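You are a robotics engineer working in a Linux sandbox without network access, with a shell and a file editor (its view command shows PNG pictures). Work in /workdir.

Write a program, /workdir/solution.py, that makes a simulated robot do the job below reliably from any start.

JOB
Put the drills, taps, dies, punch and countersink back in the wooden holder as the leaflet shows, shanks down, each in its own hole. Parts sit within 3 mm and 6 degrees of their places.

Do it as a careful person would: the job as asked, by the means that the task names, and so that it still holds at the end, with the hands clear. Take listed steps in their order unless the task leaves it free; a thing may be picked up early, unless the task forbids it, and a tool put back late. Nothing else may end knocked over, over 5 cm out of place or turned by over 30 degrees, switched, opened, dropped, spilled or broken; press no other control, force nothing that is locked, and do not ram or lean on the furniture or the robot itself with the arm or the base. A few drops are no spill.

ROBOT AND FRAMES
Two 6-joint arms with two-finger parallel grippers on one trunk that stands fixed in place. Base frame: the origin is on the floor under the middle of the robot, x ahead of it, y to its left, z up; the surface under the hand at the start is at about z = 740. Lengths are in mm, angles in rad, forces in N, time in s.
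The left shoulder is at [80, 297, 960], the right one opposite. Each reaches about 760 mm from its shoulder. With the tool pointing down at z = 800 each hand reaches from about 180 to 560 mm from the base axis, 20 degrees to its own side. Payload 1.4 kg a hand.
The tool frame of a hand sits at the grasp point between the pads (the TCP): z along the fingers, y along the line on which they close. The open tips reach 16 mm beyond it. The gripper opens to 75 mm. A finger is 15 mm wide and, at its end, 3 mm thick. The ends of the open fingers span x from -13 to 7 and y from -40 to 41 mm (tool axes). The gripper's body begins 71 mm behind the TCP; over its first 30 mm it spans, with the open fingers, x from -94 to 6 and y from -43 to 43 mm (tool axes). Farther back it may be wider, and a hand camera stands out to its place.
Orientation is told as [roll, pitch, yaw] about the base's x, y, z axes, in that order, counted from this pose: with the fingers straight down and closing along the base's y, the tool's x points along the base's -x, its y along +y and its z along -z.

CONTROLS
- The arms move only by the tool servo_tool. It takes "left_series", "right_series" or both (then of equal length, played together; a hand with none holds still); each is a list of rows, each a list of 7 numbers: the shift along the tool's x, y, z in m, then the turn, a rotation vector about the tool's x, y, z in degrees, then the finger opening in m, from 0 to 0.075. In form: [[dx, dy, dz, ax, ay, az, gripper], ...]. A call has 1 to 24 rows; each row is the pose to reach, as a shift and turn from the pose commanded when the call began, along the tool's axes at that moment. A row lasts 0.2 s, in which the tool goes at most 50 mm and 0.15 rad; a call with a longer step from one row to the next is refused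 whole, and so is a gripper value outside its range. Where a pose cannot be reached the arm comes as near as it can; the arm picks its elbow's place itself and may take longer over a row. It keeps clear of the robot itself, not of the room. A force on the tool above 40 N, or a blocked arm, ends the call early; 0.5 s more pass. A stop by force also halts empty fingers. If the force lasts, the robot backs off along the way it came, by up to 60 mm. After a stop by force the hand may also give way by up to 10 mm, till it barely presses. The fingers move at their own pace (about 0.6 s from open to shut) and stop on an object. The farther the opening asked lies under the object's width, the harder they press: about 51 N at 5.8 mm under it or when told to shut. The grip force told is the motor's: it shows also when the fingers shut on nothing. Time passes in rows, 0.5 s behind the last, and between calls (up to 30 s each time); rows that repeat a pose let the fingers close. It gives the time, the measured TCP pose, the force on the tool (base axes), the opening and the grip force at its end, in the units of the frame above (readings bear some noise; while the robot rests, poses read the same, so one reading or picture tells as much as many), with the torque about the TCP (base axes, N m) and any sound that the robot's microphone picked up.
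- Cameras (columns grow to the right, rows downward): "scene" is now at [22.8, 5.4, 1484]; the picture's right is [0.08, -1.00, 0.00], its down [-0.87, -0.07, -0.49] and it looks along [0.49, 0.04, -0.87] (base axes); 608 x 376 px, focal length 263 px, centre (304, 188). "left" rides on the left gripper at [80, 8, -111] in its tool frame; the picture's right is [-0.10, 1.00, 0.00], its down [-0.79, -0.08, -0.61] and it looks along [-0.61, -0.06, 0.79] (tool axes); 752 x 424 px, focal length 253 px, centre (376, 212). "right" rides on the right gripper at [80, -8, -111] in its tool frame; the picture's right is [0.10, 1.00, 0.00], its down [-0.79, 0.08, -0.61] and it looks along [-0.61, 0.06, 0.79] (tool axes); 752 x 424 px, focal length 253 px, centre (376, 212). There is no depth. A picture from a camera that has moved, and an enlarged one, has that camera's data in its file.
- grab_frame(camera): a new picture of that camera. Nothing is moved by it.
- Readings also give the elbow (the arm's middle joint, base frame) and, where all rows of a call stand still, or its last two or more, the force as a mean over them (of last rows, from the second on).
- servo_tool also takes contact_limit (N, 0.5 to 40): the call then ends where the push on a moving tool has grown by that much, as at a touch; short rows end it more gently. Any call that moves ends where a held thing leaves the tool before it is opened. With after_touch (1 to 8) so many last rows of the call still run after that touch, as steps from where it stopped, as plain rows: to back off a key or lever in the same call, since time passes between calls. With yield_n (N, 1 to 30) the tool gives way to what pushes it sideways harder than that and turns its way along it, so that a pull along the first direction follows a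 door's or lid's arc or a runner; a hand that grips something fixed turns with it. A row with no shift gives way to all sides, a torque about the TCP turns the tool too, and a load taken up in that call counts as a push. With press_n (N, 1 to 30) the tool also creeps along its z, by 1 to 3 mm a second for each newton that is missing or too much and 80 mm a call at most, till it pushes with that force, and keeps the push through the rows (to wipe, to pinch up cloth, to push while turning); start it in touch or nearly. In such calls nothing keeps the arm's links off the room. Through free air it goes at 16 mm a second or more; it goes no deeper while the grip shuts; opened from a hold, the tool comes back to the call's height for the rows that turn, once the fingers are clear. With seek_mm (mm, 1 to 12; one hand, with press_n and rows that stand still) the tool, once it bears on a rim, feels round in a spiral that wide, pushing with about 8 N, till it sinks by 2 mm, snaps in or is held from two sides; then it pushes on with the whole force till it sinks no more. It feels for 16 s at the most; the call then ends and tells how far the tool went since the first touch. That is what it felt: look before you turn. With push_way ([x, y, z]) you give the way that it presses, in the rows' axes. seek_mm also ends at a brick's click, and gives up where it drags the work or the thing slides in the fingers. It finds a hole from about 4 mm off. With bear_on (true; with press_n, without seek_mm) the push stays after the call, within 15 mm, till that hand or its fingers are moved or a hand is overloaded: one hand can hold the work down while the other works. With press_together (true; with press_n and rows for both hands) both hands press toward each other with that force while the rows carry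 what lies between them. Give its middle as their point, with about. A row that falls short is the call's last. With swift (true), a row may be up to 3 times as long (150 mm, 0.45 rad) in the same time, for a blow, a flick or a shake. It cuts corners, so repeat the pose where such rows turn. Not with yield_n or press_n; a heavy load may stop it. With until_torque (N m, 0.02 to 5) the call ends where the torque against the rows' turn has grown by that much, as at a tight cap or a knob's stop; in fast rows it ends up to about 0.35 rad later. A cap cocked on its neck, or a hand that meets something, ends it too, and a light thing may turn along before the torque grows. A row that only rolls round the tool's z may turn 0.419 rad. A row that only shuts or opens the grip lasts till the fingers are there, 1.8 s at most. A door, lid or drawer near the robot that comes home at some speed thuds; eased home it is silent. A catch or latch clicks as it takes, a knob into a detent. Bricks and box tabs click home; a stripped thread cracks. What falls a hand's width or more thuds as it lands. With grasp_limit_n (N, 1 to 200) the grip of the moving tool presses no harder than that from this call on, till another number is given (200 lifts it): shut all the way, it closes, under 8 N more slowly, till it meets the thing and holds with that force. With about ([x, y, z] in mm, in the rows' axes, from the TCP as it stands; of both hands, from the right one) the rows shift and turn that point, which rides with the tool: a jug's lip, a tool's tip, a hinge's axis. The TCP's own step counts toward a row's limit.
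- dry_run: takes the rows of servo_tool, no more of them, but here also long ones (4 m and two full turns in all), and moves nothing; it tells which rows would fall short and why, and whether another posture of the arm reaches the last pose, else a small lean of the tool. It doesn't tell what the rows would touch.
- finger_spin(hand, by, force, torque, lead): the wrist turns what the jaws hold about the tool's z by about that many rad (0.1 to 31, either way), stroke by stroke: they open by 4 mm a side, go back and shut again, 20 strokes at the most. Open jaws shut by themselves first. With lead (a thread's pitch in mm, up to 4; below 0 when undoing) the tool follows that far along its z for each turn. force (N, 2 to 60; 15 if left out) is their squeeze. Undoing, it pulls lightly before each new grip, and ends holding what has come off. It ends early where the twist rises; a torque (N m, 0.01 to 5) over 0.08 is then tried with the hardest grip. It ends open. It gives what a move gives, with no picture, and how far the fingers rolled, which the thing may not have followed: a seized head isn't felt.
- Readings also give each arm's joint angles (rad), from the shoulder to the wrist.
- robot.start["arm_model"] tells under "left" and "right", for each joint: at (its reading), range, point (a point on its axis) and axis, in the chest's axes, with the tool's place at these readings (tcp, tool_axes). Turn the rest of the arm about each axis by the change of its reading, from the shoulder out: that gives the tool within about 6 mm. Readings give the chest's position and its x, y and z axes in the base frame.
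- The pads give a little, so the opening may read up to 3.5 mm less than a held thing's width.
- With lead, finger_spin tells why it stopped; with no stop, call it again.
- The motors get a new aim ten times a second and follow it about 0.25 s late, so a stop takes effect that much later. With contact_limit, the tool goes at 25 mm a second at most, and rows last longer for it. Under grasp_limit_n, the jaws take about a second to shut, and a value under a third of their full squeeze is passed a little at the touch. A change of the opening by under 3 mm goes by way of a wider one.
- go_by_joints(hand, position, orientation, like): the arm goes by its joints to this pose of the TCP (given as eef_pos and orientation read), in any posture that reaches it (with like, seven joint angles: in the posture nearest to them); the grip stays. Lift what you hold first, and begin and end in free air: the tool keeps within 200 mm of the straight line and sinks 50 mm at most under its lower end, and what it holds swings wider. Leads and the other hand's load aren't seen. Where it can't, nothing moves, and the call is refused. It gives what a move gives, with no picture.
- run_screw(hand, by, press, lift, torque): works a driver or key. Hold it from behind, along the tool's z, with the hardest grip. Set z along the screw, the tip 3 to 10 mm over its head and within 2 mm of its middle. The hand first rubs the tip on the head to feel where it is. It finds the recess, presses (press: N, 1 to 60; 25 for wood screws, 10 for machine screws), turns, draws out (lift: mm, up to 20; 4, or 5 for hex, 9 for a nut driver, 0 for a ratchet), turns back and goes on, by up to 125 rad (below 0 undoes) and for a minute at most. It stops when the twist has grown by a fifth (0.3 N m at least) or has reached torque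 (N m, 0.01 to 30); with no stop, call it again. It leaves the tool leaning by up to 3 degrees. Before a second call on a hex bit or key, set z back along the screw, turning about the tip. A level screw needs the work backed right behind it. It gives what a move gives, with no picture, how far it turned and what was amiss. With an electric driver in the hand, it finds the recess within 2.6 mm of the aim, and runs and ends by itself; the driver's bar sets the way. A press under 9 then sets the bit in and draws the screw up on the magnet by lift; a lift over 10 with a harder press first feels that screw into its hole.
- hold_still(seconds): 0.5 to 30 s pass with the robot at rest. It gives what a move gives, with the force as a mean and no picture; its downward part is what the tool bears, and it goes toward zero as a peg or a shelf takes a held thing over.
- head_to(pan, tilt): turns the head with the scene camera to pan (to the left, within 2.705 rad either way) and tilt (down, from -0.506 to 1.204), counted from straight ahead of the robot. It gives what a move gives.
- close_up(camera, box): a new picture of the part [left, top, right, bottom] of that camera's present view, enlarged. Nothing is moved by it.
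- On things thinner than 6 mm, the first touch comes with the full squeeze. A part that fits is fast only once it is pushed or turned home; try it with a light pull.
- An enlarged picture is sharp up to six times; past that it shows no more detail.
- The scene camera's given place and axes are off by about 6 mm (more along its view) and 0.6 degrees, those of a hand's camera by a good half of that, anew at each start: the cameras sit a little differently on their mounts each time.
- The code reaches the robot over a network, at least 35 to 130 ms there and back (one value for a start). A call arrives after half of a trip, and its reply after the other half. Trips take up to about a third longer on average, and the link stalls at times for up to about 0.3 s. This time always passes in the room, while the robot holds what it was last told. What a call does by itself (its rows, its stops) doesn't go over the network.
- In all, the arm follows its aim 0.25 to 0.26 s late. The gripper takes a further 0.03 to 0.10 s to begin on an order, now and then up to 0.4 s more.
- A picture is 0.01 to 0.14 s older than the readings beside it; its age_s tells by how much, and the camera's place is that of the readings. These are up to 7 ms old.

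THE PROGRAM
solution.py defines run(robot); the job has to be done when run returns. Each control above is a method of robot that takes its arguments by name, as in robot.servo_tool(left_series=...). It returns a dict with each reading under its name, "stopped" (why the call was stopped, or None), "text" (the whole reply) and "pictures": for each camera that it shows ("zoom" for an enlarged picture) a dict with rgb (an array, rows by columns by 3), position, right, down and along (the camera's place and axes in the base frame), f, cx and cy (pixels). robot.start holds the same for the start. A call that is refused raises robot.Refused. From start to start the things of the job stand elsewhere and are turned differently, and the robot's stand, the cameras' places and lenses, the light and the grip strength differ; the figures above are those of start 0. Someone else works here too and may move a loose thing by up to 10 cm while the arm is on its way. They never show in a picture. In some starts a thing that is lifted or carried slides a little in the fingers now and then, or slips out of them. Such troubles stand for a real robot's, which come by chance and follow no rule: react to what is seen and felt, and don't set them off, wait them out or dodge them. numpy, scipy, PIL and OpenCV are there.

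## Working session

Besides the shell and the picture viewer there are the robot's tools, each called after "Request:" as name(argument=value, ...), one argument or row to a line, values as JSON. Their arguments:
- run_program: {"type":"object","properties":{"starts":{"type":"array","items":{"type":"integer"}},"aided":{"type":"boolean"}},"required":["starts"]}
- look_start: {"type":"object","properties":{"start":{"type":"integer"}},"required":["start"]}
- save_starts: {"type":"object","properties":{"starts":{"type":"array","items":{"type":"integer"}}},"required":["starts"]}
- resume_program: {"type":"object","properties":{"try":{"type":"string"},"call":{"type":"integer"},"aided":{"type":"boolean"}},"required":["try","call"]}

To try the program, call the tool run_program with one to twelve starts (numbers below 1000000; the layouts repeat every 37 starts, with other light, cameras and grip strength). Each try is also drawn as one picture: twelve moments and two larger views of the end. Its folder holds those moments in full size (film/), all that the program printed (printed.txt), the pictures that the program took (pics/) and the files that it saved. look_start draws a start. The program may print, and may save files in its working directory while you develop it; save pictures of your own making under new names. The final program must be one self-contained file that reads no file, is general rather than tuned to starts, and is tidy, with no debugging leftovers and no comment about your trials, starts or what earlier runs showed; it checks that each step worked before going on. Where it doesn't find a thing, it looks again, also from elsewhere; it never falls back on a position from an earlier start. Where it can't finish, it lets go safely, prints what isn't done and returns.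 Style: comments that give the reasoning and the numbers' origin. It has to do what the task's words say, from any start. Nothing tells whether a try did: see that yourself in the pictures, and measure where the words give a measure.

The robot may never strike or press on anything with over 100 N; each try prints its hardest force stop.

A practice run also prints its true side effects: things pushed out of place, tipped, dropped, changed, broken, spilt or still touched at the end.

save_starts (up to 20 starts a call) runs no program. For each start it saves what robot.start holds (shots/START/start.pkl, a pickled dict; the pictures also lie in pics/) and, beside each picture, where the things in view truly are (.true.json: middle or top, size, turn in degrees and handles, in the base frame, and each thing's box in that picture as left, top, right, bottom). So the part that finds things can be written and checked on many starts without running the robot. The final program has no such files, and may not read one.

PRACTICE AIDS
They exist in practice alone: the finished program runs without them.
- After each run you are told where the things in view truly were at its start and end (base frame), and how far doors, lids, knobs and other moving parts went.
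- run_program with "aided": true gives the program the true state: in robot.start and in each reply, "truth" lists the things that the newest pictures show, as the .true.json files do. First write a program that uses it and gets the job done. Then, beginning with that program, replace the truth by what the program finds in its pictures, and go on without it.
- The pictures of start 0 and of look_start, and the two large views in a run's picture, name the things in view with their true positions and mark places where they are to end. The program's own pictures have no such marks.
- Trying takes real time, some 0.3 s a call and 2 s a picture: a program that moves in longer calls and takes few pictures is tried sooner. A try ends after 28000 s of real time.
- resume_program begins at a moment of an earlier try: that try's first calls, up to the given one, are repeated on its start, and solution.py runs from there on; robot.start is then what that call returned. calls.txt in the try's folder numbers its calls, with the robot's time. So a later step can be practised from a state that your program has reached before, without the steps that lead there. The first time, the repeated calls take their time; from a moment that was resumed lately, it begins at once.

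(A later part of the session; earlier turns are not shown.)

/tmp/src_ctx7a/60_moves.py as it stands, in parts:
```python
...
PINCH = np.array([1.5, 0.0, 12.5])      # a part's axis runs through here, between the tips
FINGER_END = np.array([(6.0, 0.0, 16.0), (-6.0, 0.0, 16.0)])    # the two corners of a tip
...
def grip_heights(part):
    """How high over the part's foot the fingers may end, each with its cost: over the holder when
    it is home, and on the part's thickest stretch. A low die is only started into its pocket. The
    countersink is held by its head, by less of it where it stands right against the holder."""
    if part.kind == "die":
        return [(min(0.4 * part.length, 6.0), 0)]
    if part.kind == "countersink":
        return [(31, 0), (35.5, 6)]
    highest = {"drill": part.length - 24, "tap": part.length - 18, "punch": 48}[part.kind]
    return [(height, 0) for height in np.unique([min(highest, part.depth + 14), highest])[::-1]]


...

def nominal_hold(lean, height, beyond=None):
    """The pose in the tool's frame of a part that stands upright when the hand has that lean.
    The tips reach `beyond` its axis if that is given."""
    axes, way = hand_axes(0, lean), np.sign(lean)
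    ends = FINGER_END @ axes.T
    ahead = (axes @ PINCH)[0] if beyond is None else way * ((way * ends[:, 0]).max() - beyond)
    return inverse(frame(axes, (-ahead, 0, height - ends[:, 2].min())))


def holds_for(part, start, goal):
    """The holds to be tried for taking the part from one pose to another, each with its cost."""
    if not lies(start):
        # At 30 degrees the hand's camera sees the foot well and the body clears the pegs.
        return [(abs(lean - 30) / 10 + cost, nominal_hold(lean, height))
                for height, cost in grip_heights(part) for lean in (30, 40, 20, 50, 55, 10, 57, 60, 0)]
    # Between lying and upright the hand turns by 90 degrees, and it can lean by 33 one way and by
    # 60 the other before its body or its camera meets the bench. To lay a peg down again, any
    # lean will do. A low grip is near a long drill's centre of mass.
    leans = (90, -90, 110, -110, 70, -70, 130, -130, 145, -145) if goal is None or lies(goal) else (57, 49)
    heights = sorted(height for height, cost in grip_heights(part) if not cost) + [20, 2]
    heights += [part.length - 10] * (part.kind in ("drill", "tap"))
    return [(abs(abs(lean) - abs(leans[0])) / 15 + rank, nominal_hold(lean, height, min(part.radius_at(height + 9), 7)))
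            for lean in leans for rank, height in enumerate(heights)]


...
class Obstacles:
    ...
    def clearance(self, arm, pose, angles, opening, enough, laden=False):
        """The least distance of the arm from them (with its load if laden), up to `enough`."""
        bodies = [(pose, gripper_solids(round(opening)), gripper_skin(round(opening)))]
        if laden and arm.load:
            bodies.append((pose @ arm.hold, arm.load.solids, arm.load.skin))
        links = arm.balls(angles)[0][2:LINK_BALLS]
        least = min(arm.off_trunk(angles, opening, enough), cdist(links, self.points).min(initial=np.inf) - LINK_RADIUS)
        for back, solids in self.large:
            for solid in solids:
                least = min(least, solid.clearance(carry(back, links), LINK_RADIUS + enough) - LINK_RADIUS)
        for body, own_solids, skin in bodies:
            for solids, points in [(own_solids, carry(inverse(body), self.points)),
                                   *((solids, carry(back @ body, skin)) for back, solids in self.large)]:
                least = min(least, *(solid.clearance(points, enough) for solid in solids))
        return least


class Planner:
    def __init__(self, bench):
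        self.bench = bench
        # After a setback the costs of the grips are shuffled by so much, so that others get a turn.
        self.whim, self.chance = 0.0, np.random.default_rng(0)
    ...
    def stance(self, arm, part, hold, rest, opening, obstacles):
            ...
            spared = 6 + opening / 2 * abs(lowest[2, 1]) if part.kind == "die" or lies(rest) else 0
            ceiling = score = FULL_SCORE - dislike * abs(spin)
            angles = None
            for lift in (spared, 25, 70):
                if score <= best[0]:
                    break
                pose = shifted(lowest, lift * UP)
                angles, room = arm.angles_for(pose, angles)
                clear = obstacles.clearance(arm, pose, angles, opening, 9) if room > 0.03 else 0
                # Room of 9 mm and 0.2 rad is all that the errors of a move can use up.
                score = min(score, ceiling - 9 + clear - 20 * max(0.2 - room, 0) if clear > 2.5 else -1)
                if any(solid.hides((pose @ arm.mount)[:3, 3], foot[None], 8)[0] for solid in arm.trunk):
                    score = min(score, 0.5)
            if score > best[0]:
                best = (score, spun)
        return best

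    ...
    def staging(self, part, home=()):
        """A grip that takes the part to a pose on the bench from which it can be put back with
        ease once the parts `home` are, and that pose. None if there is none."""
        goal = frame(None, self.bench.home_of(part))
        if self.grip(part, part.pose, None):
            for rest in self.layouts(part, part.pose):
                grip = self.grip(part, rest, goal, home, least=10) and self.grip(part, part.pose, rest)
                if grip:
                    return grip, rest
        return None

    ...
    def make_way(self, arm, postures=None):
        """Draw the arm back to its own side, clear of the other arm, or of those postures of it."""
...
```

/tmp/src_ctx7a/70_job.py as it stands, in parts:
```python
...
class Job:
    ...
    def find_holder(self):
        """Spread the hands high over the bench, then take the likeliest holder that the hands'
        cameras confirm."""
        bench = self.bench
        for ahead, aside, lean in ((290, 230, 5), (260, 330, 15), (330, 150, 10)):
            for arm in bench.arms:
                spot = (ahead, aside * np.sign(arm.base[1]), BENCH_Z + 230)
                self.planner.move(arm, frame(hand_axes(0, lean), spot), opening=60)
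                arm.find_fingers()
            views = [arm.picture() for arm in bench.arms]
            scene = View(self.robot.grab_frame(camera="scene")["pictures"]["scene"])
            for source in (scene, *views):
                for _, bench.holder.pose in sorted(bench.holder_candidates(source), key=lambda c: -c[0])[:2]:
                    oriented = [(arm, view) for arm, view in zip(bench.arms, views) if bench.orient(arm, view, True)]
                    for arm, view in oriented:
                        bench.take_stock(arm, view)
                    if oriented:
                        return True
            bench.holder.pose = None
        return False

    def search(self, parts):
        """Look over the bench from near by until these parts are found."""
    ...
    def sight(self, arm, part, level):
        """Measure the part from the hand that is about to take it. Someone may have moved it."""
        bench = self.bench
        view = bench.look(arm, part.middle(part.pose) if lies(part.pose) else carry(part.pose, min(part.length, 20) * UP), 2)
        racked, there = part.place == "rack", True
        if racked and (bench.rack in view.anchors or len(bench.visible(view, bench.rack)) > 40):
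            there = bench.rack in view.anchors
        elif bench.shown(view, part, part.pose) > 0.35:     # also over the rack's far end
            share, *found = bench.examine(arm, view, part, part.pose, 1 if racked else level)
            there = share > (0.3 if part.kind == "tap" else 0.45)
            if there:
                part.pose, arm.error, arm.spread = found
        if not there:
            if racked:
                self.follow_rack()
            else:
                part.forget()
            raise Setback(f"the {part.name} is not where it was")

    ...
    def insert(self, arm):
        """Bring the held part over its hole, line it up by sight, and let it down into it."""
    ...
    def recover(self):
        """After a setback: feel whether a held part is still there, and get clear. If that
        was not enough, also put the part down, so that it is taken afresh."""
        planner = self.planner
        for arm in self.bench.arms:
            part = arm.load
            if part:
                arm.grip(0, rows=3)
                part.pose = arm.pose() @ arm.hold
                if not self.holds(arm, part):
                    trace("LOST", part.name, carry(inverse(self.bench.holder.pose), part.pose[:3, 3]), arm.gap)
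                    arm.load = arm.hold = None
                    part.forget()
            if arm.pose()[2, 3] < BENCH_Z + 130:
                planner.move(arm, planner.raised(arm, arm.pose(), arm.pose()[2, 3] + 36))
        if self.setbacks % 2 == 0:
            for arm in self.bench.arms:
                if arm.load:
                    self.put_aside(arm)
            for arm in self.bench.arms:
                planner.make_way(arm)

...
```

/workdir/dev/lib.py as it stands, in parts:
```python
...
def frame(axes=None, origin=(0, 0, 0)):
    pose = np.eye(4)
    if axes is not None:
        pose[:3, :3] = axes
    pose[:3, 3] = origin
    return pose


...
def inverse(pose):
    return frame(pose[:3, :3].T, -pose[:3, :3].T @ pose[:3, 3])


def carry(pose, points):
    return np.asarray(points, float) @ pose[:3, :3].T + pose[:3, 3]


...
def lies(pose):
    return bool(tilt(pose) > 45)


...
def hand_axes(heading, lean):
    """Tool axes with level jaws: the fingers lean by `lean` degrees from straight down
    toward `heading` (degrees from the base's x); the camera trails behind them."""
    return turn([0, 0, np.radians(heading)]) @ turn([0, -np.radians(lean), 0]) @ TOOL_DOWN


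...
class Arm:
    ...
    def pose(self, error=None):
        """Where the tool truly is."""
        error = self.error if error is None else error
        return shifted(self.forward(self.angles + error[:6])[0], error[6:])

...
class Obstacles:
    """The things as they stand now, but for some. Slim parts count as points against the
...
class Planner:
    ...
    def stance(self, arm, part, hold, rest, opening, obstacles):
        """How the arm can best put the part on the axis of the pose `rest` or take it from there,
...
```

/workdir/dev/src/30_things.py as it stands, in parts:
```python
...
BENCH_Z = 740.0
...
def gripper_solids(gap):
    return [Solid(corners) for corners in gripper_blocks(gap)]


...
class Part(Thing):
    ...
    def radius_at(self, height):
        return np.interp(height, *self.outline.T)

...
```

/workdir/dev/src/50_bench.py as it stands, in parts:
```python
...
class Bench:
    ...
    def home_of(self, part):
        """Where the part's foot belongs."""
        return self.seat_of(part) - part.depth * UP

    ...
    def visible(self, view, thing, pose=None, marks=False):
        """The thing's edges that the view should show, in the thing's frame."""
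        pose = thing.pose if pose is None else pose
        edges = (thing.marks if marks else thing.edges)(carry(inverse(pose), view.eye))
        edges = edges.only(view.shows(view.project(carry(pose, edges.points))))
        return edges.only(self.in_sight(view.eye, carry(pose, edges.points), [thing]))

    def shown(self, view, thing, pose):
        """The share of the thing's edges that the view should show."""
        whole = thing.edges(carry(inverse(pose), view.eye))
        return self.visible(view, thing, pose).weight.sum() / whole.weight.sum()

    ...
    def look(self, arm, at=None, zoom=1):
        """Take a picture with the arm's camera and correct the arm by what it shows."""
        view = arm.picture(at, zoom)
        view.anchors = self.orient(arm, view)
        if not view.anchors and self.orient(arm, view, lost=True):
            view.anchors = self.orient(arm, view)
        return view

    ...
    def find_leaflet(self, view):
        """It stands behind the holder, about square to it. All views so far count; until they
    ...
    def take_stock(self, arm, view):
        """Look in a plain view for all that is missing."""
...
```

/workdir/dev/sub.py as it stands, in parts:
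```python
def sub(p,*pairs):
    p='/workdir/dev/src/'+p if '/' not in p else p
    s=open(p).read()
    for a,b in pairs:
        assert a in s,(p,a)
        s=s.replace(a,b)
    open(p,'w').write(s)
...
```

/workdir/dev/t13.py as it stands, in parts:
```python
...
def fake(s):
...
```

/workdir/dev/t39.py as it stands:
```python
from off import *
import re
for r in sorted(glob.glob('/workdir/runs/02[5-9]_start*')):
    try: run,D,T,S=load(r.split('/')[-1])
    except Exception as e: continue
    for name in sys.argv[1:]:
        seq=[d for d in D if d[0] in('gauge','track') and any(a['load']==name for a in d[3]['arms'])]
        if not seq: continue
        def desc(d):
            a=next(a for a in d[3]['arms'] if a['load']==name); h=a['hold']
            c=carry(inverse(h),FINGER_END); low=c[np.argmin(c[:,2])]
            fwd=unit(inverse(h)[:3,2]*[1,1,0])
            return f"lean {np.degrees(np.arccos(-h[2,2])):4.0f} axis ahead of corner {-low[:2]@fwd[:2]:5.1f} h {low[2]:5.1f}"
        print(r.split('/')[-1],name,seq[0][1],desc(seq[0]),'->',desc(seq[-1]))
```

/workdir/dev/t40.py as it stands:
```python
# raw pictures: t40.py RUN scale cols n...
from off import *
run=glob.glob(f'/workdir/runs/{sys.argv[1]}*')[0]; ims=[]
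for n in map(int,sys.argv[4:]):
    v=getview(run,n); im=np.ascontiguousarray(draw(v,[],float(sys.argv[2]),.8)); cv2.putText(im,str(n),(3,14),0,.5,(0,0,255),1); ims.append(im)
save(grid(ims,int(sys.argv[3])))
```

```bash
cd /workdir/dev; cat > /tmp/e2.py <<'E'
import sys; sys.path.insert(0,'/workdir/dev')
from sub import *
sub('60_moves.py',
('''def nominal_hold(lean, height, beyond=None):
    """The pose in the tool's frame of a part that stands upright when the hand has that lean.
    The tips reach `beyond` its axis if that is given."""
    axes, way = hand_axes(0, lean), np.sign(lean)
    ends = FINGER_END @ axes.T
    ahead = (axes @ PINCH)[0] if beyond is None else way * ((way * ends[:, 0]).max() - beyond)
''','''def nominal_hold(lean, height, pinch=PINCH, beyond=None):
    """The pose in the tool's frame of a part that stands upright when the hand has that lean.
    Its axis runs through `pinch`, unless the tips are to reach `beyond` it."""
    axes, way = hand_axes(0, lean), np.sign(lean)
    ends = FINGER_END @ axes.T
    ahead = (axes @ pinch)[0] if beyond is None else way * ((way * ends[:, 0]).max() - beyond)
'''),
('''    if not lies(start):
        # At 30 degrees the hand's camera sees the foot well and the body clears the pegs.
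        return [(abs(lean - 30) / 10 + cost, nominal_hold(lean, height))
                for height, cost in grip_heights(part) for lean in (30, 40, 20, 50, 55, 10, 57, 60, 0)]
''','''    if not lies(start):
        # At 30 degrees the hand's camera sees the foot well and the body clears the pegs.
        leans, pinch = (30, 40, 20, 50, 55, 10, 57, 60, 0), PINCH
        if part.kind == "die":
            # Only a corner of each tip meets a die, and shoots it forward if that is behind its
            # middle, so they reach 3 mm farther. Past 40 degrees the camera sees a pocket edge on.
            pinch = PINCH - (0, 0, 3)
            leans = [lean for lean in leans if lean <= 40 or goal is None or goal[2, 3] < BENCH_Z + 5]
        return [(abs(lean - 30) / 10 + cost, nominal_hold(lean, height, pinch))
                for height, cost in grip_heights(part) for lean in leans]
'''),
('''nominal_hold(lean, height, min(part.radius_at(height + 9), 7)))''','''nominal_hold(lean, height, beyond=min(part.radius_at(height + 9), 7)))'''),
('''        return [(min(0.4 * part.length, 6.0), 0)]''','''        return [(min(0.36 * part.length, 6.0), 0)]'''),
('''                least = min(least, *(solid.clearance(points, enough) for solid in solids))
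        return least
''','''                least = min(least, *(solid.clearance(points, enough) for solid in solids))
        return least

    def off_fingers(self, pose, gap, enough):
        """The least distance of the slim parts from the fingers alone, up to `enough`."""
        points = carry(inverse(pose), self.points)
        return min(solid.clearance(points, enough) for solid in gripper_solids(round(gap))[:10])
'''),
('''                clear = obstacles.clearance(arm, pose, angles, opening, 9) if room > 0.03 else 0
''','''                clear = obstacles.clearance(arm, pose, angles, opening, 9) if room > 0.03 else 0
                # No other part may stand between the fingers when they shut.
                clear = min(clear, obstacles.off_fingers(pose, 2 * part.shank, 9))
'''))
sub('70_job.py',
('''                    for arm, view in oriented:
                        bench.take_stock(arm, view)
                    if oriented:
                        return True
''','''                    if oriented:
                        bench.find_leaflet(scene)
                        for arm, view in oriented:
                            bench.take_stock(arm, view)
                        return True
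'''),
('''        racked, there = part.place == "rack", True
        if racked and (bench.rack in view.anchors or len(bench.visible(view, bench.rack)) > 40):
            there = bench.rack in view.anchors
        elif bench.shown(view, part, part.pose) > 0.35:     # also over the rack's far end
            share, *found''','''        racked = part.place == "rack"
        if racked and bench.rack in view.anchors:
            return
        # What the view cannot show is taken on trust. Over the rack's far end it shows only the peg.
        there = not racked or len(bench.visible(view, bench.rack)) <= 40
        if bench.shown(view, part, part.pose) > 0.35:
            share, *found'''),
('''            for arm in self.bench.arms:
                planner.make_way(arm)

    def put_aside''','''            for arm in self.bench.arms:
                planner.make_way(arm)
                self.bench.look(arm)        # from up there, a wrong fit of the arm comes to light

    def put_aside'''))
E
python3 /tmp/e2.py && ./build.sh dev/harness.py; export OMP_NUM_THREADS=1; (python3 t13.py $(seq 0 2 36) > /tmp/k_a.txt 2>&1 &); timeout 570 python3 t13.py $(seq 1 2 35) > /tmp/k_b.txt 2>&1; cat /tmp/k_a.txt /tmp/k_b.txt | sort -n | cut -c1-230
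```

```text
0 moves 183 solo 1 way 8 minapart 13 20 left [] []
1 moves 182 solo 0 way 7 minapart 29 18 left [] []
2 moves 197 solo 0 way 8 minapart 33 30 left [] ['staging countersink [22 -285 27]', 'staging M8 die None', 'staging M8 die [22 -435 4.5]']
3 moves 185 solo 0 way 7 minapart 36 18 left [] ['staging M8 die [22 -360 4.5]']
4 moves 182 solo 0 way 8 minapart 22 20 left [] []
5 moves 181 solo 0 way 6 minapart 16 18 left [] []
6 moves 178 solo 0 way 6 minapart 27 16 left [] []
7 moves 188 solo 0 way 8 minapart 20 16 left [] []
8 moves 179 solo 0 way 8 minapart 34 16 left [] []
9 moves 190 solo 0 way 10 minapart 25 26 left [] ['staging M8 die [-128 90 4.5]']
10 moves 184 solo 0 way 6 minapart 28 20 left [] ['staging countersink [22 -335 27]']
11 moves 176 solo 0 way 7 minapart 26 14 left [] []
12 moves 179 solo 0 way 8 minapart 39 19 left [] []
13 moves 181 solo 1 way 7 minapart 15 19 left [] []
14 moves 181 solo 0 way 7 minapart 20 14 left [] []
15 moves 181 solo 0 way 6 minapart 14 23 left [] []
16 moves 179 solo 1 way 7 minapart 26 24 left [] []
17 moves 183 solo 0 way 8 minapart 31 16 left [] []
18 moves 179 solo 0 way 7 minapart 23 15 left [] []
19 moves 177 solo 0 way 6 minapart 26 13 left [] []
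20 moves 180 solo 0 way 8 minapart 22 13 left [] []
21 moves 176 solo 0 way 8 minapart 36 18 left [] []
22 moves 179 solo 0 way 7 minapart 32 17 left [] []
23 moves 182 solo 0 way 7 minapart 28 14 left [] []
24 moves 190 solo 0 way 7 minapart 30 18 left [] ['staging M12 die [22 -435 7]']
25 moves 184 solo 0 way 8 minapart 39 20 left [] []
26 moves 178 solo 0 way 8 minapart 29 15 left [] []
27 moves 164 solo 0 way 6 minapart 28 43 left ['countersink'] ['staging countersink None', 'staging countersink None', 'staging countersink None', 'staging countersink None']
28 moves 182 solo 0 way 6 minapart 20 17 left [] []
29 moves 178 solo 0 way 7 minapart 27 15 left [] []
30 moves 174 solo 0 way 7 minapart 27 12 left [] []
31 moves 180 solo 0 way 7 minapart 27 15 left [] []
32 moves 177 solo 0 way 7 minapart 29 18 left [] []
33 moves 180 solo 0 way 7 minapart 28 13 left [] []
34 moves 179 solo 0 way 8 minapart 38 15 left [] []
35 moves 181 solo 0 way 8 minapart 35 15 left [] []
36 moves 177 solo 0 way 7 minapart 24 14 left [] []
```

```bash
cd /workdir/dev; export OMP_NUM_THREADS=1; cat > /tmp/q.py <<'E'
import sys; sys.path.insert(0,'/workdir/dev')
from t13 import *
for s in (2,3,24,9):
    J=fake(s); B=J.bench; P=J.planner
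    for p in B.parts[10:]:
        before=B.parts[:B.parts.index(p)]
        g=frame(None,B.home_of(p)); ob=Obstacles(B,[p],before)
        print(s,p.name,carry(inverse(B.holder.pose),p.pose[:3,3]).round(),end=' ')
        for arm in B.arms:
            print(arm.side[0],'pocket',[round(P.stance(arm,p,nominal_hold(l,grip_heights(p)[0][0],PINCH-(0,0,3)),g,2*p.radius+8,ob)[0]) for l in (10,20,30,40,50)],'pick',[round(P.stance(arm,p,nominal_hold(l,grip_heights(p)[0][0],PINCH-(0,0,3)),p.pose,2*p.radius+15,ob)[0]) for l in (10,20,30,40,50,55,57,60)],end=' ')
        print()
E
python3 /tmp/q.py
```

```text
2 M16 die [   0. -351.    0.] l pocket [12, 13, 13, 13, 13] pick [-1, -1, 17, 17, 17, 15, 15, 9] r pocket [-1, -1, -1, -1, 15] pick [-1, -1, -1, -1, -1, -1, -1, 9] 
2 M12 die [-120. -253.    0.] l pocket [10, 12, 13, 13, 13] pick [16, 16, 16, 15, 15, 15, 15, -1] r pocket [-1, -1, -1, -1, -1] pick [-1, -1, 17, 17, 17, 17, 17, -1] 
2 M10 die [-102. -329.    0.] l pocket [11, 12, 13, 13, 12] pick [17, 17, 17, 17, 17, 17, 17, -1] r pocket [-1, -1, -1, -1, -1] pick [-1, -1, -1, 17, 17, 17, 17, -1] 
2 M8 die [ 118. -440.    0.] l pocket [11, 12, 12, 12, 10] pick [-1, -1, -1, -1, -1, 14, 16, -1] r pocket [-1, -1, -1, -1, -1] pick [-1, -1, -1, -1, -1, -1, -1, -1] 
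3 M16 die [-131. -285.    0.] l pocket [13, 14, 14, 15, 15] pick [17, 17, 17, 17, 17, 17, 17, 11] r pocket [-1, -1, 13, 13, 13] pick [17, 17, 17, 17, 17, 17, 17, 11] 
3 M12 die [-119. -125.    0.] l pocket [13, 13, 14, 14, 14] pick [16, 16, 16, 17, 17, 17, 17, -1] r pocket [-1, -1, -1, 13, 13] pick [-1, 14, 15, 16, 16, 16, 16, -1] 
3 M10 die [ -41. -278.    0.] l pocket [12, 13, 13, 13, 13] pick [17, 17, 17, 17, 17, 16, 16, -1] r pocket [-1, -1, -1, -1, 13] pick [17, 17, 17, 17, 17, 17, 17, -1] 
3 M8 die [  52. -415.    0.] l pocket [12, 12, 12, 12, 12] pick [-1, -1, -1, -1, 17, 17, 17, -1] r pocket [-1, -1, -1, -1, -1] pick [15, 17, 17, 17, 16, 16, 16, -1] 
24 M16 die [ -48. -272.    0.] l pocket [-1, 13, 14, 14, 14] pick [-1, -1, -1, 15, 12, 12, 12, 11] r pocket [-1, 13, 14, 14, 14] pick [14, 15, 15, 15, 16, 16, 16, 11] 
24 M12 die [  64. -463.    0.] l pocket [12, 13, 13, 14, 14] pick [-1, -1, -1, -1, -1, -1, -1, -1] r pocket [-1, -1, 13, 13, 13] pick [-1, -1, -1, -1, 8, 8, 8, -1] 
24 M10 die [-114. -330.    0.] l pocket [12, 12, 13, 13, 13] pick [-1, -1, 14, 17, 17, 17, 17, -1] r pocket [-1, -1, 12, 13, 13] pick [17, 17, 17, 17, 17, 17, 17, -1] 
24 M8 die [-183. -441.    0.] l pocket [12, 12, 12, 12, 12] pick [-1, -1, -1, -1, 17, 17, 17, -1] r pocket [-1, -1, -1, 12, 12] pick [17, 17, 17, 16, 16, 15, 15, -1] 
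9 M16 die [-121. -111.    0.] l pocket [12, 13, 13, 14, 14] pick [16, 16, 16, 15, 15, 15, 15, 11] r pocket [12, 13, 14, 14, 14] pick [15, 16, 16, 16, 14, 14, 14, 11] 
9 M12 die [  44. -293.    0.] l pocket [12, 12, 13, 13, 13] pick [-1, -1, -1, 16, 16, 15, 15, -1] r pocket [12, 12, 13, 13, 13] pick [13, 16, 17, 17, 17, 17, 17, -1] 
9 M10 die [-161. -256.    0.] l pocket [11, 12, 13, 13, 13] pick [17, 17, 17, 17, 17, 17, 17, -1] r pocket [10, 11, 12, 13, 13] pick [17, 16, 16, 16, 15, 15, 15, -1] 
9 M8 die [-100.  -33.    0.] l pocket [12, 12, 12, 12, 12] pick [-1, -1, -1, -1, -1, -1, -1, -1] r pocket [-1, 12, 12, 12, 12] pick [-1, -1, -1, -1, -1, -1, -1, -1] 
```

```bash
cd /workdir/dev; cat > /tmp/e3.py <<'E'
import sys; sys.path.insert(0,'/workdir/dev')
from sub import *
sub('60_moves.py',
('''        leans, pinch = (30, 40, 20, 50, 55, 10, 57, 60, 0), PINCH
''','''        leans, pinches = (30, 40, 20, 50, 55, 10, 57, 60, 0), [(PINCH, 0)]
'''),
('''            # middle, so they reach 3 mm farther. Past 40 degrees the camera sees a pocket edge on.
            pinch = PINCH - (0, 0, 3)
''','''            # middle, so they reach 3 mm farther where there is room. Past 40 degrees the camera
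            # would see the pocket edge on, so such a hold only serves to bring the die nearer.
            pinches = [(PINCH - (0, 0, 3), 0), (PINCH, 6)]
'''),
('''        return [(abs(lean - 30) / 10 + cost, nominal_hold(lean, height, pinch))
                for height, cost in grip_heights(part) for lean in leans]
''','''        return [(abs(lean - 30) / 10 + cost + extra, nominal_hold(lean, height, pinch))
                for (pinch, extra), (height, cost), lean in product(pinches, grip_heights(part), leans)]
'''),
('''goal, home, least=10) and''','''goal, home, least=8) and'''))
E
python3 /tmp/e3.py && ./build.sh dev/harness.py; export OMP_NUM_THREADS=1; python3 t13.py 2 3 9 24 | cut -c1-200
```

```text
2 moves 197 solo 0 way 8 minapart 33 32 left [] ['staging countersink [22 -285 27]', 'staging M8 die None', 'staging M8 die [22 -435 4.5]']
3 moves 185 solo 0 way 7 minapart 41 18 left [] ['staging M8 die [22 -385 4.5]']
9 moves 179 solo 0 way 7 minapart 25 16 left [] []
24 moves 176 solo 0 way 7 minapart 30 23 left [] []
```

Request:
run_program(
  starts=[58,69,76,46,61,40],
  aided=true,
)

```text
start 58: the program ran to its end; ended at 558 s after 651 calls; force stops 0; side effects: none; picture: runs/028_start58/film.png
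truly, at the start (base frame, mm): smallest twist drill middle [570.0, 197.0, 782.0], turned -94.0 degrees; smallest thread tap middle [485.0, 246.0, 773.0], turned -54.0 degrees; small twist drill middle [482.0, 204.0, 784.0], turned -14.0 degrees; small thread tap middle [573.0, 239.0, 780.0], turned 26.0 degrees; large twist drill middle [617.0, 236.0, 789.0], turned 66.0 degrees; large thread tap middle [614.0, 194.0, 782.0], turned 106.0 degrees; largest twist drill middle [442.0, 249.0, 798.0], turned 146.0 degrees; largest thread tap middle [526.0, 201.0, 785.0], turned -174.0 degrees; red dot punch middle [529.0, 243.0, 789.0], turned -134.0 degrees; gold countersink middle [419.0, 117.0, 767.0], turned 84.0 degrees; smallest thread die middle [566.0, -243.0, 744.0], turned 119.0 degrees; small thread die middle [477.0, 21.0, 745.0], turned 38.0 degrees; large thread die middle [645.0, -282.0, 747.0], turned -64.0 degrees; largest thread die middle [478.0, -79.0, 749.0], turned -4.0 degrees; door lever middle [239.0, 472.0, 1021.0], turned to -0.0 degrees (shut 0.0, open 40.0); white wash rack middle [528.0, 222.0, 752.0], turned -94.0 degrees
truly, at the end (base frame, mm): smallest twist drill middle [642.0, 83.0, 785.0], turned -104.0 degrees; smallest thread tap middle [600.0, 84.0, 776.0], turned -68.0 degrees; small twist drill middle [642.0, 37.0, 787.0], turned -26.0 degrees; small thread tap middle [600.0, 37.0, 783.0], turned 7.0 degrees; large twist drill middle [642.0, -14.0, 792.0], turned 44.0 degrees; large thread tap middle [600.0, -14.0, 785.0], turned 86.0 degrees; largest twist drill middle [642.0, -72.0, 802.0], turned 120.0 degrees; largest thread tap middle [600.0, -72.0, 788.0], turned 163.0 degrees; red dot punch middle [642.0, -126.0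, 792.0], turned -88.0 degrees; gold countersink middle [600.0, -126.0, 775.0], turned 53.0 degrees; smallest thread die middle [552.0, 84.0, 759.0], turned 151.0 degrees; small thread die middle [552.0, 38.0, 760.0], turned 44.0 degrees; large thread die middle [551.0, -14.0, 762.0], turned -46.0 degrees; largest thread die middle [552.0, -72.0, 764.0], turned -8.0 degrees; door lever middle [239.0, 472.0, 1021.0], turned to -0.0 degrees (shut 0.0, open 40.0); white wash rack middle [527.0, 222.0, 752.0], turned -94.0 degrees
truly, parts that move: door lever turns from 0 (shut) to 40 (open) degrees: -0 at the start, -0 to -0 on the way, -0 at the end
All the parts are in the holder.
calls 651 clock 558 real 538 seated 14 setbacks 3 lost 0

start 69: the program ran to its end; ended at 509 s after 600 calls; force stops 0; side effects: none; picture: runs/028_start69/film.png
truly, at the start (base frame, mm): smallest twist drill middle [547.0, 181.0, 782.0], turned -99.0 degrees; smallest thread tap middle [467.0, 236.0, 773.0], turned -59.0 degrees; small twist drill middle [460.0, 195.0, 784.0], turned -19.0 degrees; small thread tap middle [554.0, 223.0, 780.0], turned 21.0 degrees; large twist drill middle [597.0, 216.0, 789.0], turned 61.0 degrees; large thread tap middle [591.0, 175.0, 782.0], turned 101.0 degrees; largest twist drill middle [423.0, 243.0, 798.0], turned 141.0 degrees; largest thread tap middle [504.0, 188.0, 785.0], turned -179.0 degrees; red dot punch middle [510.0, 230.0, 789.0], turned -139.0 degrees; gold countersink middle [470.0, -180.0, 767.0], turned 125.0 degrees; smallest thread die middle [690.0, -240.0, 744.0], turned 10.0 degrees; small thread die middle [422.0, -93.0, 745.0], turned 69.0 degrees; large thread die middle [624.0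, -322.0, 747.0], turned 160.0 degrees; largest thread die middle [442.0, 11.0, 749.0], turned 140.0 degrees; white wash rack middle [507.0, 209.0, 752.0], turned -99.0 degrees; pin link middle [445.0, -428.0, 760.0], turned -83.0 degrees
truly, at the end (base frame, mm): smallest twist drill middle [642.0, 83.0, 785.0], turned -105.0 degrees; smallest thread tap middle [601.0, 84.0, 776.0], turned -71.0 degrees; small twist drill middle [642.0, 38.0, 787.0], turned -29.0 degrees; small thread tap middle [600.0, 38.0, 783.0], turned 3.0 degrees; large twist drill middle [642.0, -14.0, 792.0], turned 42.0 degrees; large thread tap middle [600.0, -15.0, 785.0], turned 84.0 degrees; largest twist drill middle [642.0, -72.0, 802.0], turned 117.0 degrees; largest thread tap middle [600.0, -73.0, 788.0], turned 160.0 degrees; red dot punch middle [642.0, -126.0, 792.0], turned -166.0 degrees; gold countersink middle [600.0, -126.0, 775.0], turned 126.0 degrees; smallest thread die middle [553.0, 84.0, 759.0], turned 43.0 degrees; small thread die middle [552.0, 38.0, 760.0], turned 73.0 degrees; large thread die middle [553.0, -14.0, 762.0], turned -177.0 degrees; largest thread die middle [552.0, -72.0, 764.0], turned 125.0 degrees; white wash rack middle [505.0, 209.0, 752.0], turned -99.0 degrees; pin link middle [445.0, -428.0, 760.0], turned -83.0 degrees
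All the parts are in the holder.
calls 600 clock 508 real 480 seated 14 setbacks 2 lost 0

start 76: the program ran to its end; ended at 541 s after 546 calls; force stops 0; side effects: none; picture: runs/028_start76/film.png
truly, at the start (base frame, mm): smallest twist drill middle [276.0, 536.0, 782.0], turned -11.0 degrees; smallest thread tap middle [218.0, 458.0, 773.0], turned 29.0 degrees; small twist drill middle [259.0, 450.0, 784.0], turned 69.0 degrees; small thread tap middle [235.0, 544.0, 780.0], turned 109.0 degrees; large twist drill middle [244.0, 588.0, 789.0], turned 149.0 degrees; large thread tap middle [285.0, 579.0, 782.0], turned -171.0 degrees; largest twist drill middle [209.0, 415.0, 798.0], turned -131.0 degrees; largest thread tap middle [268.0, 493.0, 785.0], turned -91.0 degrees; red dot punch middle [226.0, 501.0, 789.0], turned -51.0 degrees; gold countersink middle [469.0, 405.0, 767.0], turned 19.0 degrees; smallest thread die middle [759.0, 187.0, 744.0], turned -43.0 degrees; small thread die middle [525.0, 111.0, 745.0], turned 154.0 degrees; large thread die middle [459.0, 152.0, 747.0], turned -140.0 degrees; largest thread die middle [613.0, 167.0, 749.0], turned -92.0 degrees; white wash rack middle [247.0, 497.0, 752.0], turned -11.0 degrees; leaflet middle [586.0, 432.0, 887.0], turned -46.0 degrees
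truly, at the end (base frame, mm): smallest twist drill middle [395.0, 442.0, 785.0], turned -46.0 degrees; smallest thread tap middle [365.0, 413.0, 776.0], turned -36.0 degrees; small twist drill middle [427.0, 410.0, 787.0], turned 19.0 degrees; small thread tap middle [397.0, 380.0, 783.0], turned 89.0 degrees; large twist drill middle [464.0, 373.0, 792.0], turned 102.0 degrees; large thread tap middle [435.0, 343.0, 785.0], turned 145.0 degrees; largest twist drill middle [505.0, 332.0, 802.0], turned 154.0 degrees; largest thread tap middle [475.0, 302.0, 788.0], turned -143.0 degrees; red dot punch middle [543.0, 294.0, 792.0], turned -112.0 degrees; gold countersink middle [514.0, 264.0, 775.0], turned -50.0 degrees; smallest thread die middle [331.0, 379.0, 759.0], turned 3.0 degrees; small thread die middle [364.0, 346.0, 760.0], turned -175.0 degrees; large thread die middle [401.0, 310.0, 762.0], turned -58.0 degrees; largest thread die middle [441.0, 268.0, 764.0], turned -62.0 degrees; white wash rack middle [246.0, 497.0, 752.0], turned -11.0 degrees; leaflet middle [586.0, 432.0, 887.0], turned -46.0 degrees
truly, parts that move: door lever turns from 0 (shut) to 40 (open) degrees: -0 at the start, -0 to -0 on the way, -0 at the end
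All the parts are in the holder.
calls 546 clock 541 real 482 seated 14 setbacks 1 lost 0

start 46: the program ran to its end; ended at 587 s after 688 calls; force stops 0; side effects: none; picture: runs/028_start46/film.png
truly, at the start (base frame, mm): smallest twist drill middle [453.0, 226.0, 782.0], turned -120.0 degrees; smallest thread tap middle [398.0, 306.0, 773.0], turned -80.0 degrees; small twist drill middle [377.0, 270.0, 784.0], turned -40.0 degrees; small thread tap middle [474.0, 263.0, 780.0], turned 0.0 degrees; large twist drill middle [512.0, 241.0, 789.0], turned 40.0 degrees; large thread tap middle [492.0, 205.0, 782.0], turned 80.0 degrees; largest twist drill middle [359.0, 328.0, 798.0], turned 120.0 degrees; largest thread tap middle [415.0, 248.0, 785.0], turned 160.0 degrees; red dot punch middle [436.0, 285.0, 789.0], turned -160.0 degrees; gold countersink middle [270.0, 115.0, 767.0], turned -53.0 degrees; smallest thread die middle [350.0, 96.0, 744.0], turned 47.0 degrees; small thread die middle [287.0, -126.0, 745.0], turned -143.0 degrees; large thread die middle [492.0, -165.0, 747.0], turned -46.0 degrees; largest thread die middle [328.0, 18.0, 749.0], turned 24.0 degrees; white wash rack middle [426.0, 266.0, 752.0], turned -120.0 degrees; leaflet middle [622.0, -40.0, 887.0], turned -92.0 degrees
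truly, at the end (base frame, mm): smallest twist drill middle [492.0, 133.0, 785.0], turned -130.0 degrees; smallest thread tap middle [451.0, 134.0, 776.0], turned -102.0 degrees; small twist drill middle [492.0, 88.0, 787.0], turned -62.0 degrees; small thread tap middle [450.0, 87.0, 783.0], turned -22.0 degrees; large twist drill middle [493.0, 36.0, 792.0], turned 16.0 degrees; large thread tap middle [450.0, 36.0, 785.0], turned 59.0 degrees; largest twist drill middle [492.0, -23.0, 802.0], turned 67.0 degrees; largest thread tap middle [450.0, -22.0, 788.0], turned 138.0 degrees; red dot punch middle [492.0, -77.0, 792.0], turned -179.0 degrees; gold countersink middle [450.0, -76.0, 775.0], turned -6.0 degrees; smallest thread die middle [402.0, 133.0, 759.0], turned 26.0 degrees; small thread die middle [402.0, 88.0, 760.0], turned -164.0 degrees; large thread die middle [402.0, 36.0, 762.0], turned -40.0 degrees; largest thread die middle [402.0, -22.0, 764.0], turned -22.0 degrees; white wash rack middle [425.0, 267.0, 752.0], turned -120.0 degrees; pin link middle [295.0, -378.0, 760.0], turned -83.0 degrees
truly, parts that move: door lever turns from 0 (shut) to 40 (open) degrees: -0 at the start, -0 to -0 on the way, -0 at the end
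All the parts are in the holder.
calls 688 clock 587 real 588 seated 14 setbacks 2 lost 1

start 61: the program ran to its end; ended at 492 s after 588 calls; force stops 0; side effects: none; picture: runs/028_start61/film.png
truly, at the start (base frame, mm): smallest twist drill middle [567.0, 266.0, 782.0], turned -86.0 degrees; smallest thread tap middle [476.0, 301.0, 773.0], turned -46.0 degrees; small twist drill middle [480.0, 259.0, 784.0], turned -6.0 degrees; small thread tap middle [564.0, 308.0, 780.0], turned 34.0 degrees; large twist drill middle [608.0, 311.0, 789.0], turned 74.0 degrees; large thread tap middle [611.0, 269.0, 782.0], turned 114.0 degrees; largest twist drill middle [433.0, 298.0, 798.0], turned 154.0 degrees; largest thread tap middle [524.0, 263.0, 785.0], turned -166.0 degrees; red dot punch middle [520.0, 305.0, 789.0], turned -126.0 degrees; gold countersink middle [352.0, 137.0, 767.0], turned 17.0 degrees; smallest thread die middle [361.0, -293.0, 744.0], turned 34.0 degrees; small thread die middle [431.0, -183.0, 745.0], turned -177.0 degrees; large thread die middle [608.0, -317.0, 747.0], turned -86.0 degrees; largest thread die middle [498.0, -125.0, 749.0], turned -109.0 degrees; white wash rack middle [522.0, 284.0, 752.0], turned -86.0 degrees; pin link middle [395.0, -378.0, 760.0], turned -83.0 degrees
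truly, at the end (base frame, mm): smallest twist drill middle [592.0, 134.0, 785.0], turned -99.0 degrees; smallest thread tap middle [550.0, 134.0, 776.0], turned -64.0 degrees; small twist drill middle [592.0, 88.0, 787.0], turned -21.0 degrees; small thread tap middle [550.0, 88.0, 783.0], turned 11.0 degrees; large twist drill middle [592.0, 36.0, 792.0], turned 47.0 degrees; large thread tap middle [550.0, 36.0, 785.0], turned 89.0 degrees; largest twist drill middle [592.0, -22.0, 802.0], turned 133.0 degrees; largest thread tap middle [549.0, -22.0, 788.0], turned 166.0 degrees; red dot punch middle [592.0, -76.0, 792.0], turned -152.0 degrees; gold countersink middle [550.0, -76.0, 775.0], turned 19.0 degrees; smallest thread die middle [503.0, 134.0, 759.0], turned 78.0 degrees; small thread die middle [502.0, 87.0, 760.0], turned -162.0 degrees; large thread die middle [503.0, 36.0, 762.0], turned 13.0 degrees; largest thread die middle [503.0, -22.0, 764.0], turned -169.0 degrees; pin link middle [395.0, -378.0, 760.0], turned -83.0 degrees; white wash rack middle [521.0, 284.0, 752.0], turned -86.0 degrees
truly, parts that move: door lever turns from 0 (shut) to 40 (open) degrees: -0 at the start, -0 to -0 on the way, -0 at the end
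All the parts are in the holder.
calls 588 clock 492 real 483 seated 14 setbacks 2 lost 1

start 40: the program ran to its end; ended at 570 s after 691 calls; force stops 0; side effects: none; picture: runs/028_start40/film.png
truly, at the start (base frame, mm): smallest twist drill middle [504.0, 383.0, 782.0], turned -104.0 degrees; smallest thread tap middle [429.0, 444.0, 773.0], turned -64.0 degrees; small twist drill middle [419.0, 403.0, 784.0], turned -24.0 degrees; small thread tap middle [514.0, 423.0, 780.0], turned 16.0 degrees; large twist drill middle [557.0, 413.0, 789.0], turned 56.0 degrees; large thread tap middle [547.0, 372.0, 782.0], turned 96.0 degrees; largest twist drill middle [386.0, 455.0, 798.0], turned 136.0 degrees; largest thread tap middle [462.0, 393.0, 785.0], turned 176.0 degrees; red dot punch middle [472.0, 434.0, 789.0], turned -144.0 degrees; gold countersink middle [313.0, 116.0, 767.0], turned 157.0 degrees; smallest thread die middle [554.0, -145.0, 744.0], turned 49.0 degrees; small thread die middle [462.0, -8.0, 745.0], turned 38.0 degrees; large thread die middle [385.0, 146.0, 747.0], turned 59.0 degrees; largest thread die middle [372.0, -14.0, 749.0], turned 11.0 degrees; roller link middle [370.0, -320.0, 754.0], turned -76.0 degrees; roller link middle [378.0, -409.0, 754.0], turned -110.0 degrees
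truly, at the end (base frame, mm): smallest twist drill middle [542.0, 284.0, 785.0], turned -114.0 degrees; smallest thread tap middle [500.0, 284.0, 776.0], turned -86.0 degrees; small twist drill middle [542.0, 238.0, 787.0], turned -46.0 degrees; small thread tap middle [500.0, 238.0, 783.0], turned -6.0 degrees; large twist drill middle [542.0, 186.0, 792.0], turned 30.0 degrees; large thread tap middle [500.0, 186.0, 785.0], turned 73.0 degrees; largest twist drill middle [542.0, 128.0, 802.0], turned 88.0 degrees; largest thread tap middle [500.0, 128.0, 788.0], turned 142.0 degrees; red dot punch middle [542.0, 74.0, 792.0], turned -166.0 degrees; gold countersink middle [500.0, 74.0, 775.0], turned 165.0 degrees; smallest thread die middle [453.0, 285.0, 759.0], turned 95.0 degrees; small thread die middle [452.0, 238.0, 760.0], turned 68.0 degrees; large thread die middle [452.0, 185.0, 762.0], turned 58.0 degrees; largest thread die middle [452.0, 127.0, 764.0], turned 44.0 degrees; pin link middle [345.0, -228.0, 760.0], turned -83.0 degrees; pin link middle [413.0, -234.0, 760.0], turned -95.0 degrees
All the parts are in the holder.
calls 691 clock 570 real 547 seated 14 setbacks 6 lost 0
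```

```bash
cd /workdir/runs; for r in 028_start*; do grep -HE "SETBACK|LOST|staging" $r/trace.txt | sed 's/trace.txt://' | cut -c1-150; done; cd ../dev; python3 t39.py "M8 die" "M10 die" | grep ^028 | sort -k2,2 -s
```

```text
028_start40/#22 staging M8 die [22 -385 4.5]
028_start40/#504 SETBACK the M8 die cannot be put in as it is held
028_start40/#506 SETBACK the M8 die cannot be put in as it is held
028_start40/#533 SETBACK the M8 die cannot be put in as it is held
028_start40/#535 SETBACK the M8 die cannot be put in as it is held
028_start40/#635 SETBACK the M8 die does not go into its hole
028_start40/#637 SETBACK the M8 die cannot be put in as it is held
028_start46/#21 SETBACK the left arm was stopped: stopped in row 1 (left hand): the held thing left the tool; the commanded pose is now the measured o
028_start46/#22 LOST 14 mm drill [-89.62 195.92 37.48] 0
028_start46/#398 SETBACK the M16 die is not where it was
028_start58/#169 SETBACK the punch cannot be put in as it is held
028_start58/#171 SETBACK the punch cannot be put in as it is held
028_start58/#185 staging punch [-103 -310 5]
028_start58/#188 SETBACK the punch is not where it was
028_start58/#195 staging punch [-103 -310 5]
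028_start61/#31 SETBACK the left arm was stopped: stopped in row 1 (left hand): the held thing left the tool; the commanded pose is now the measured o
028_start61/#32 LOST 14 mm drill [-115.92 165.7 53.71] 0
028_start61/#564 SETBACK the M8 die does not go into its hole
028_start69/#545 SETBACK the M8 die cannot be put in as it is held
028_start69/#547 SETBACK the M8 die cannot be put in as it is held
028_start76/#31 staging countersink [-153 -85 27]
028_start76/#47 staging M8 die None
028_start76/#399 SETBACK the fingers do not come to rest at the M16 die
028_start76/#489 staging M8 die [22 -385 4.5]
028_start40 M10 die left lean   30 axis ahead of corner   0.5 h   3.3 -> lean   30 axis ahead of corner   2.3 h   3.8
028_start46 M10 die right lean   30 axis ahead of corner  -0.5 h   3.2 -> lean   31 axis ahead of corner   1.8 h   4.1
028_start58 M10 die left lean   30 axis ahead of corner   0.5 h   4.1 -> lean   30 axis ahead of corner   1.9 h   4.5
028_start61 M10 die right lean   30 axis ahead of corner  -0.3 h   4.6 -> lean   30 axis ahead of corner   1.1 h   5.9
028_start69 M10 die right lean   30 axis ahead of corner   0.1 h   3.3 -> lean   30 axis ahead of corner   2.7 h   4.0
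028_start76 M10 die left lean   30 axis ahead of corner   2.0 h   4.4 -> lean   30 axis ahead of corner   1.6 h   3.8
028_start40 M8 die left lean   40 axis ahead of corner  -0.7 h   1.9 -> lean   21 axis ahead of corner   2.3 h   3.6
028_start46 M8 die left lean   41 axis ahead of corner  -1.6 h   4.0 -> lean   41 axis ahead of corner   1.7 h   4.4
028_start58 M8 die right lean   40 axis ahead of corner  -1.3 h   3.6 -> lean   40 axis ahead of corner  -0.6 h   3.8
028_start61 M8 die right lean   40 axis ahead of corner  -0.4 h   2.6 -> lean   40 axis ahead of corner   1.6 h   3.9
028_start69 M8 die right lean   40 axis ahead of corner   0.1 h   2.2 -> lean   40 axis ahead of corner   1.0 h   2.6
028_start76 M8 die left lean   41 axis ahead of corner  -1.4 h   3.6 -> lean   41 axis ahead of corner  -1.8 h   2.2
```

```bash
cd /workdir/dev; python3 tt.py 028_start40 485 690 "M8 die" 2>&1 | cut -c1-110 | head -150
```

```text
   true@485 [  21. -385.    4.] tilt 0 yaw 55
#486 check M10 die [0.79 0.78] 0.66
#486 settle M10 die [0.7 -0.12 -0.03] 1.56
#486 grip M8 die [left 40 40]
#491 examine M8 die [21.87 -384.87 0] [0.71 -1.46 3.55] [0.83 1]
#494 examine M8 die [22.25 -385.12 -0] [1.78 -0.86 -0.25] [0.88 1]
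#494 pick miss [2.5 -1.72 1.5]
#496 examine M8 die [22.43 -385.37 -0] [0.2 -0.71 -0.88] [0.77 1]
#496 pick miss [-2.47 2.46 -8.13]
#498 examine M8 die [22.59 -385.58 -0] [0.21 -0.46 -0.38] [0.9 1]
#498 pick miss [3.44 -0.87 1.58]
#500 examine M8 die [22.42 -384.96 -0] [-0.28 2.21 -1.96] [0.7 1]
#500 pick miss [-2.34 2.09 -1.08]
#502 examine M8 die [22.14 -385.03 -0] [0.53 -1.43 2.72] [0.77 1]
#502 pick miss [-0.71 0.44 -0.04]
#504 SETBACK the M8 die cannot be put in as it is held
#506 SETBACK the M8 die cannot be put in as it is held
   true@510 [  18. -385.   25.] tilt 1 yaw 55
   true@512 [  21. -386.    5.] tilt 1 yaw 55
#512 set down M8 die [-0.3 -1.6 0.22]
#518 grip M8 die [left 40 40]
#522 examine M8 die [20.57 -386.85 0] [0.36 -4.11 7.36] [0.84 1]
#525 examine M8 die [20.46 -386.82 0] [-0.04 -0.48 -0.11] [0.75 1]
#525 pick miss [-2.34 1.87 -4.11]
#527 examine M8 die [20.24 -386.71 0] [-0.25 -0.1 0.19] [0.78 1]
#527 pick miss [-2.08 1.23 -1.02]
#529 examine M8 die [20.03 -386.28 -0] [-1.34 2.16 -3.59] [0.71 1]
#529 pick miss [-1.57 2.26 -2.73]
#531 examine M8 die [20.41 -386.72 -0] [1.82 -1.91 2.67] [0.83 1]
#531 pick miss [2.09 -0.78 1.87]
#533 SETBACK the M8 die cannot be put in as it is held
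#535 SETBACK the M8 die cannot be put in as it is held
   true@539 [  19. -386.   25.] tilt 1 yaw 55
   true@541 [  22. -388.    5.] tilt 1 yaw 55
#541 set down M8 die [1 -1.02 0.05]
#547 grip M8 die [left 40 40]
#551 examine M8 die [23.84 -387.83 -0] [2.56 -5.87 5.51] [0.83 1]
#554 examine M8 die [23.67 -388.05 -0] [-1.28 -2.63 0.75] [0.84 1]
#554 pick miss [-1.3 -2.02 1.59]
   true@560 [-45.  -4.  55.] tilt 1 yaw 94
#564 load [0.9 0.8] [-1.8 -0.19 0.45] [-0.58 2.73]
   true@566 [-48.   2.  29.] tilt 2 yaw 95
#567 load [1 0.85] [-0.2 0.28 0.35] [-0.02 -0.03]
#567 hover miss [0.28 1.75 4.12]
   true@569 [-47.   0.  30.] tilt 2 yaw 95
#570 load [0.94 0.96] [-0.21 -0.01 0.1] [-0.02 -0.07]
#570 hover miss [1.73 0.43 5.34]
   true@572 [-49.   0.  28.] tilt 2 yaw 96
#573 load [0.95 0.88] [-0.13 -0.13 0.07] [-0.02 -0.11]
#573 hover miss [-0.72 0.22 3.34]
   true@575 [-45.   0.  24.] tilt 3 yaw 96
#575 sunk [2.85 -0.22 -0.04] [-0.1 2 3]
   true@577 [-43.  -1.  57.] tilt 4 yaw 95
#578 load [1 0.95] [-0.04 -0.04 0.06] [-0 -1.35]
   true@580 [-50.   0.  26.] tilt 0 yaw 95
#581 load [1 0.97] [-0.02 0.01 0.06] [-0.01 0.01]
#581 hover miss [-1.84 -0.28 1.81]
#584 load [1 0.94] [-0.05 0.01 0.02] [-0.01 -0]
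#584 hover miss [-2.05 0.48 2.51]
   true@586 [-50.  -1.  27.] tilt 0 yaw 95
#587 load [1 0.95] [-0.21 0.12 0.06] [0.01 0.03]
#587 hover miss [-1.67 -1.17 2.84]
   true@589 [-47.   0.  28.] tilt 0 yaw 96
#590 load [1 0.93] [0.14 -0.15 -0.04] [0.01 -0.01]
#590 hover miss [0.73 -0.06 3.82]
   true@592 [-44.   0.  24.] tilt 1 yaw 96
#592 sunk [4.39 -0.31 0.26] [-1.5 0.1 2.5]
   true@594 [-39.  -1.  59.] tilt 2 yaw 96
#595 load [0.91 0.94] [0.64 0.05 -0.2] [0.2 0.15]
   true@597 [-51.   0.  26.] tilt 0 yaw 95
#598 load [1 0.93] [-0.21 0.09 0.09] [-0.04 -0.01]
#598 hover miss [-2.23 0.6 1.87]
   true@600 [-50.  -1.  27.] tilt 0 yaw 95
#601 load [0.95 0.96] [-0.16 -0 0.05] [-0.03 -0.02]
#601 hover miss [-1.37 -0.4 2.51]
   true@603 [-46.  -1.  24.] tilt 1 yaw 95
#603 sunk [1.99 -0.88 0] [-1.2 0.7 4.7]
   true@605 [-44.  -1.  58.] tilt 2 yaw 95
#606 load [0.94 0.99] [0.06 -0.12 -0.05] [0.06 -0.32]
   true@608 [-50.  -1.  26.] tilt 0 yaw 95
#609 load [1 0.98] [-0.08 0.05 0.08] [-0.05 0.01]
#609 hover miss [-1.88 -0.58 1.56]
   true@611 [-50.   0.  28.] tilt 0 yaw 95
#612 load [1 0.97] [-0.11 0.03 0.04] [-0.04 0.01]
#612 hover miss [-1.41 0.04 3.56]
   true@614 [-46.   0.  24.] tilt 1 yaw 95
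#614 sunk [2.61 -0.24 0.12] [0.1 0.2 2.5]
   true@616 [-43.  -1.  57.] tilt 2 yaw 95
#617 load [0.96 0.53] [0.99 1.49 -0.68] [1.46 1.41]
   true@619 [-51.  -1.  27.] tilt 2 yaw 95
#620 load [0.95 0.74] [-0.15 -0.33 0.1] [0.07 -0]
#620 hover miss [-1.79 0.14 1.79]
   true@622 [-49.  -1.  28.] tilt 2 yaw 95
#623 load [0.95 0.71] [-0.15 -0.1 0.07] [0.03 -0.02]
#623 hover miss [-0.24 0.22 3.28]
   true@625 [-47.  -1.  24.] tilt 3 yaw 95
#625 sunk [1.74 -0.3 -0.83] [-1.9 0.4 5.9]
#627 sunk [1.83 -0.32 -0.86] [-2.9 1.2 7.1]
   true@629 [-44.  -3.  24.] tilt 3 yaw 95
#629 sunk [3.89 -1.2 -0.5] [-0.7 -0.6 4.3]
   true@631 [-42.  -3.  58.] tilt 4 yaw 95
#632 load [0.99 0.96] [-0.45 -1.12 0.41] [-1.41 -1.18]
   true@634 [-51.  -1.  26.] tilt 0 yaw 95
#635 load [0.95 0.94] [-0.07 0.03 0.07] [-0.04 -0]
#635 hover miss [-2.55 -0.59 1.53]
#635 SETBACK the M8 die does not go into its hole
#637 SETBACK the M8 die cannot be put in as it is held
   true@642 [-154.   -8.   28.] tilt 0 yaw 94
   true@644 [-150.  -11.    5.] tilt 1 yaw 93
#644 set down M8 die [2.29 -1.3 -0.2]
#656 settle M8 die [-102.44 -11.59 -14.42] 1.43
#656 grip M8 die [left 20 40]
#659 examine M8 die [-151.14 -11.15 0] [-0.03 0 0.02] [0.87 1]
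#661 examine M8 die [-151.27 -10.98 0] [-0.06 0.01 0.04] [0.93 1]
#661 pick miss [0.09 -1.32 1.86]
#663 examine M8 die [-151.16 -11.28 0] [-0.04 -0.01 0.03] [0.92 1]
#663 pick miss [-0.6 -0.92 0.16]
   true@669 [-49.  -3.  46.] tilt 1 yaw 95
#671 load [0.97 0.96] [0.47 -0.05 -0.57] [0.18 1.01]
   true@673 [-49.   2.  28.] tilt 1 yaw 96
#674 load [0.99 0.97] [-0.1 0.04 0.1] [-0.02 -0.02]
#674 hover miss [-0.57 1.77 3.57]
   true@676 [-49.   1.  27.] tilt 1 yaw 95
#677 load [0.98 0.97] [-0.16 0.04 0.11] [-0.03 -0.02]
#677 hover miss [-0.34 0.6 3.19]
   true@679 [-48.   0.  22.] tilt 1 yaw 95
#679 sunk [0.75 0.5 -2.57] [1.5 0.6 5.1]
#681 sunk [0.78 0.49 -2.61] [-2.7 1 5.4]
#683 sunk [0.78 0.5 -2.62] [-1.3 0.8 5.2]
#685 sunk [0.79 0.49 -2.63] [-0.9 0.1 4.4]
   true@688 [-47.   1.  19.] tilt 0 yaw 95
#689 check M8 die [0.94 0.87] 0.63
#689 settle M8 die [0.91 0.55 -0.32] 1.25
```

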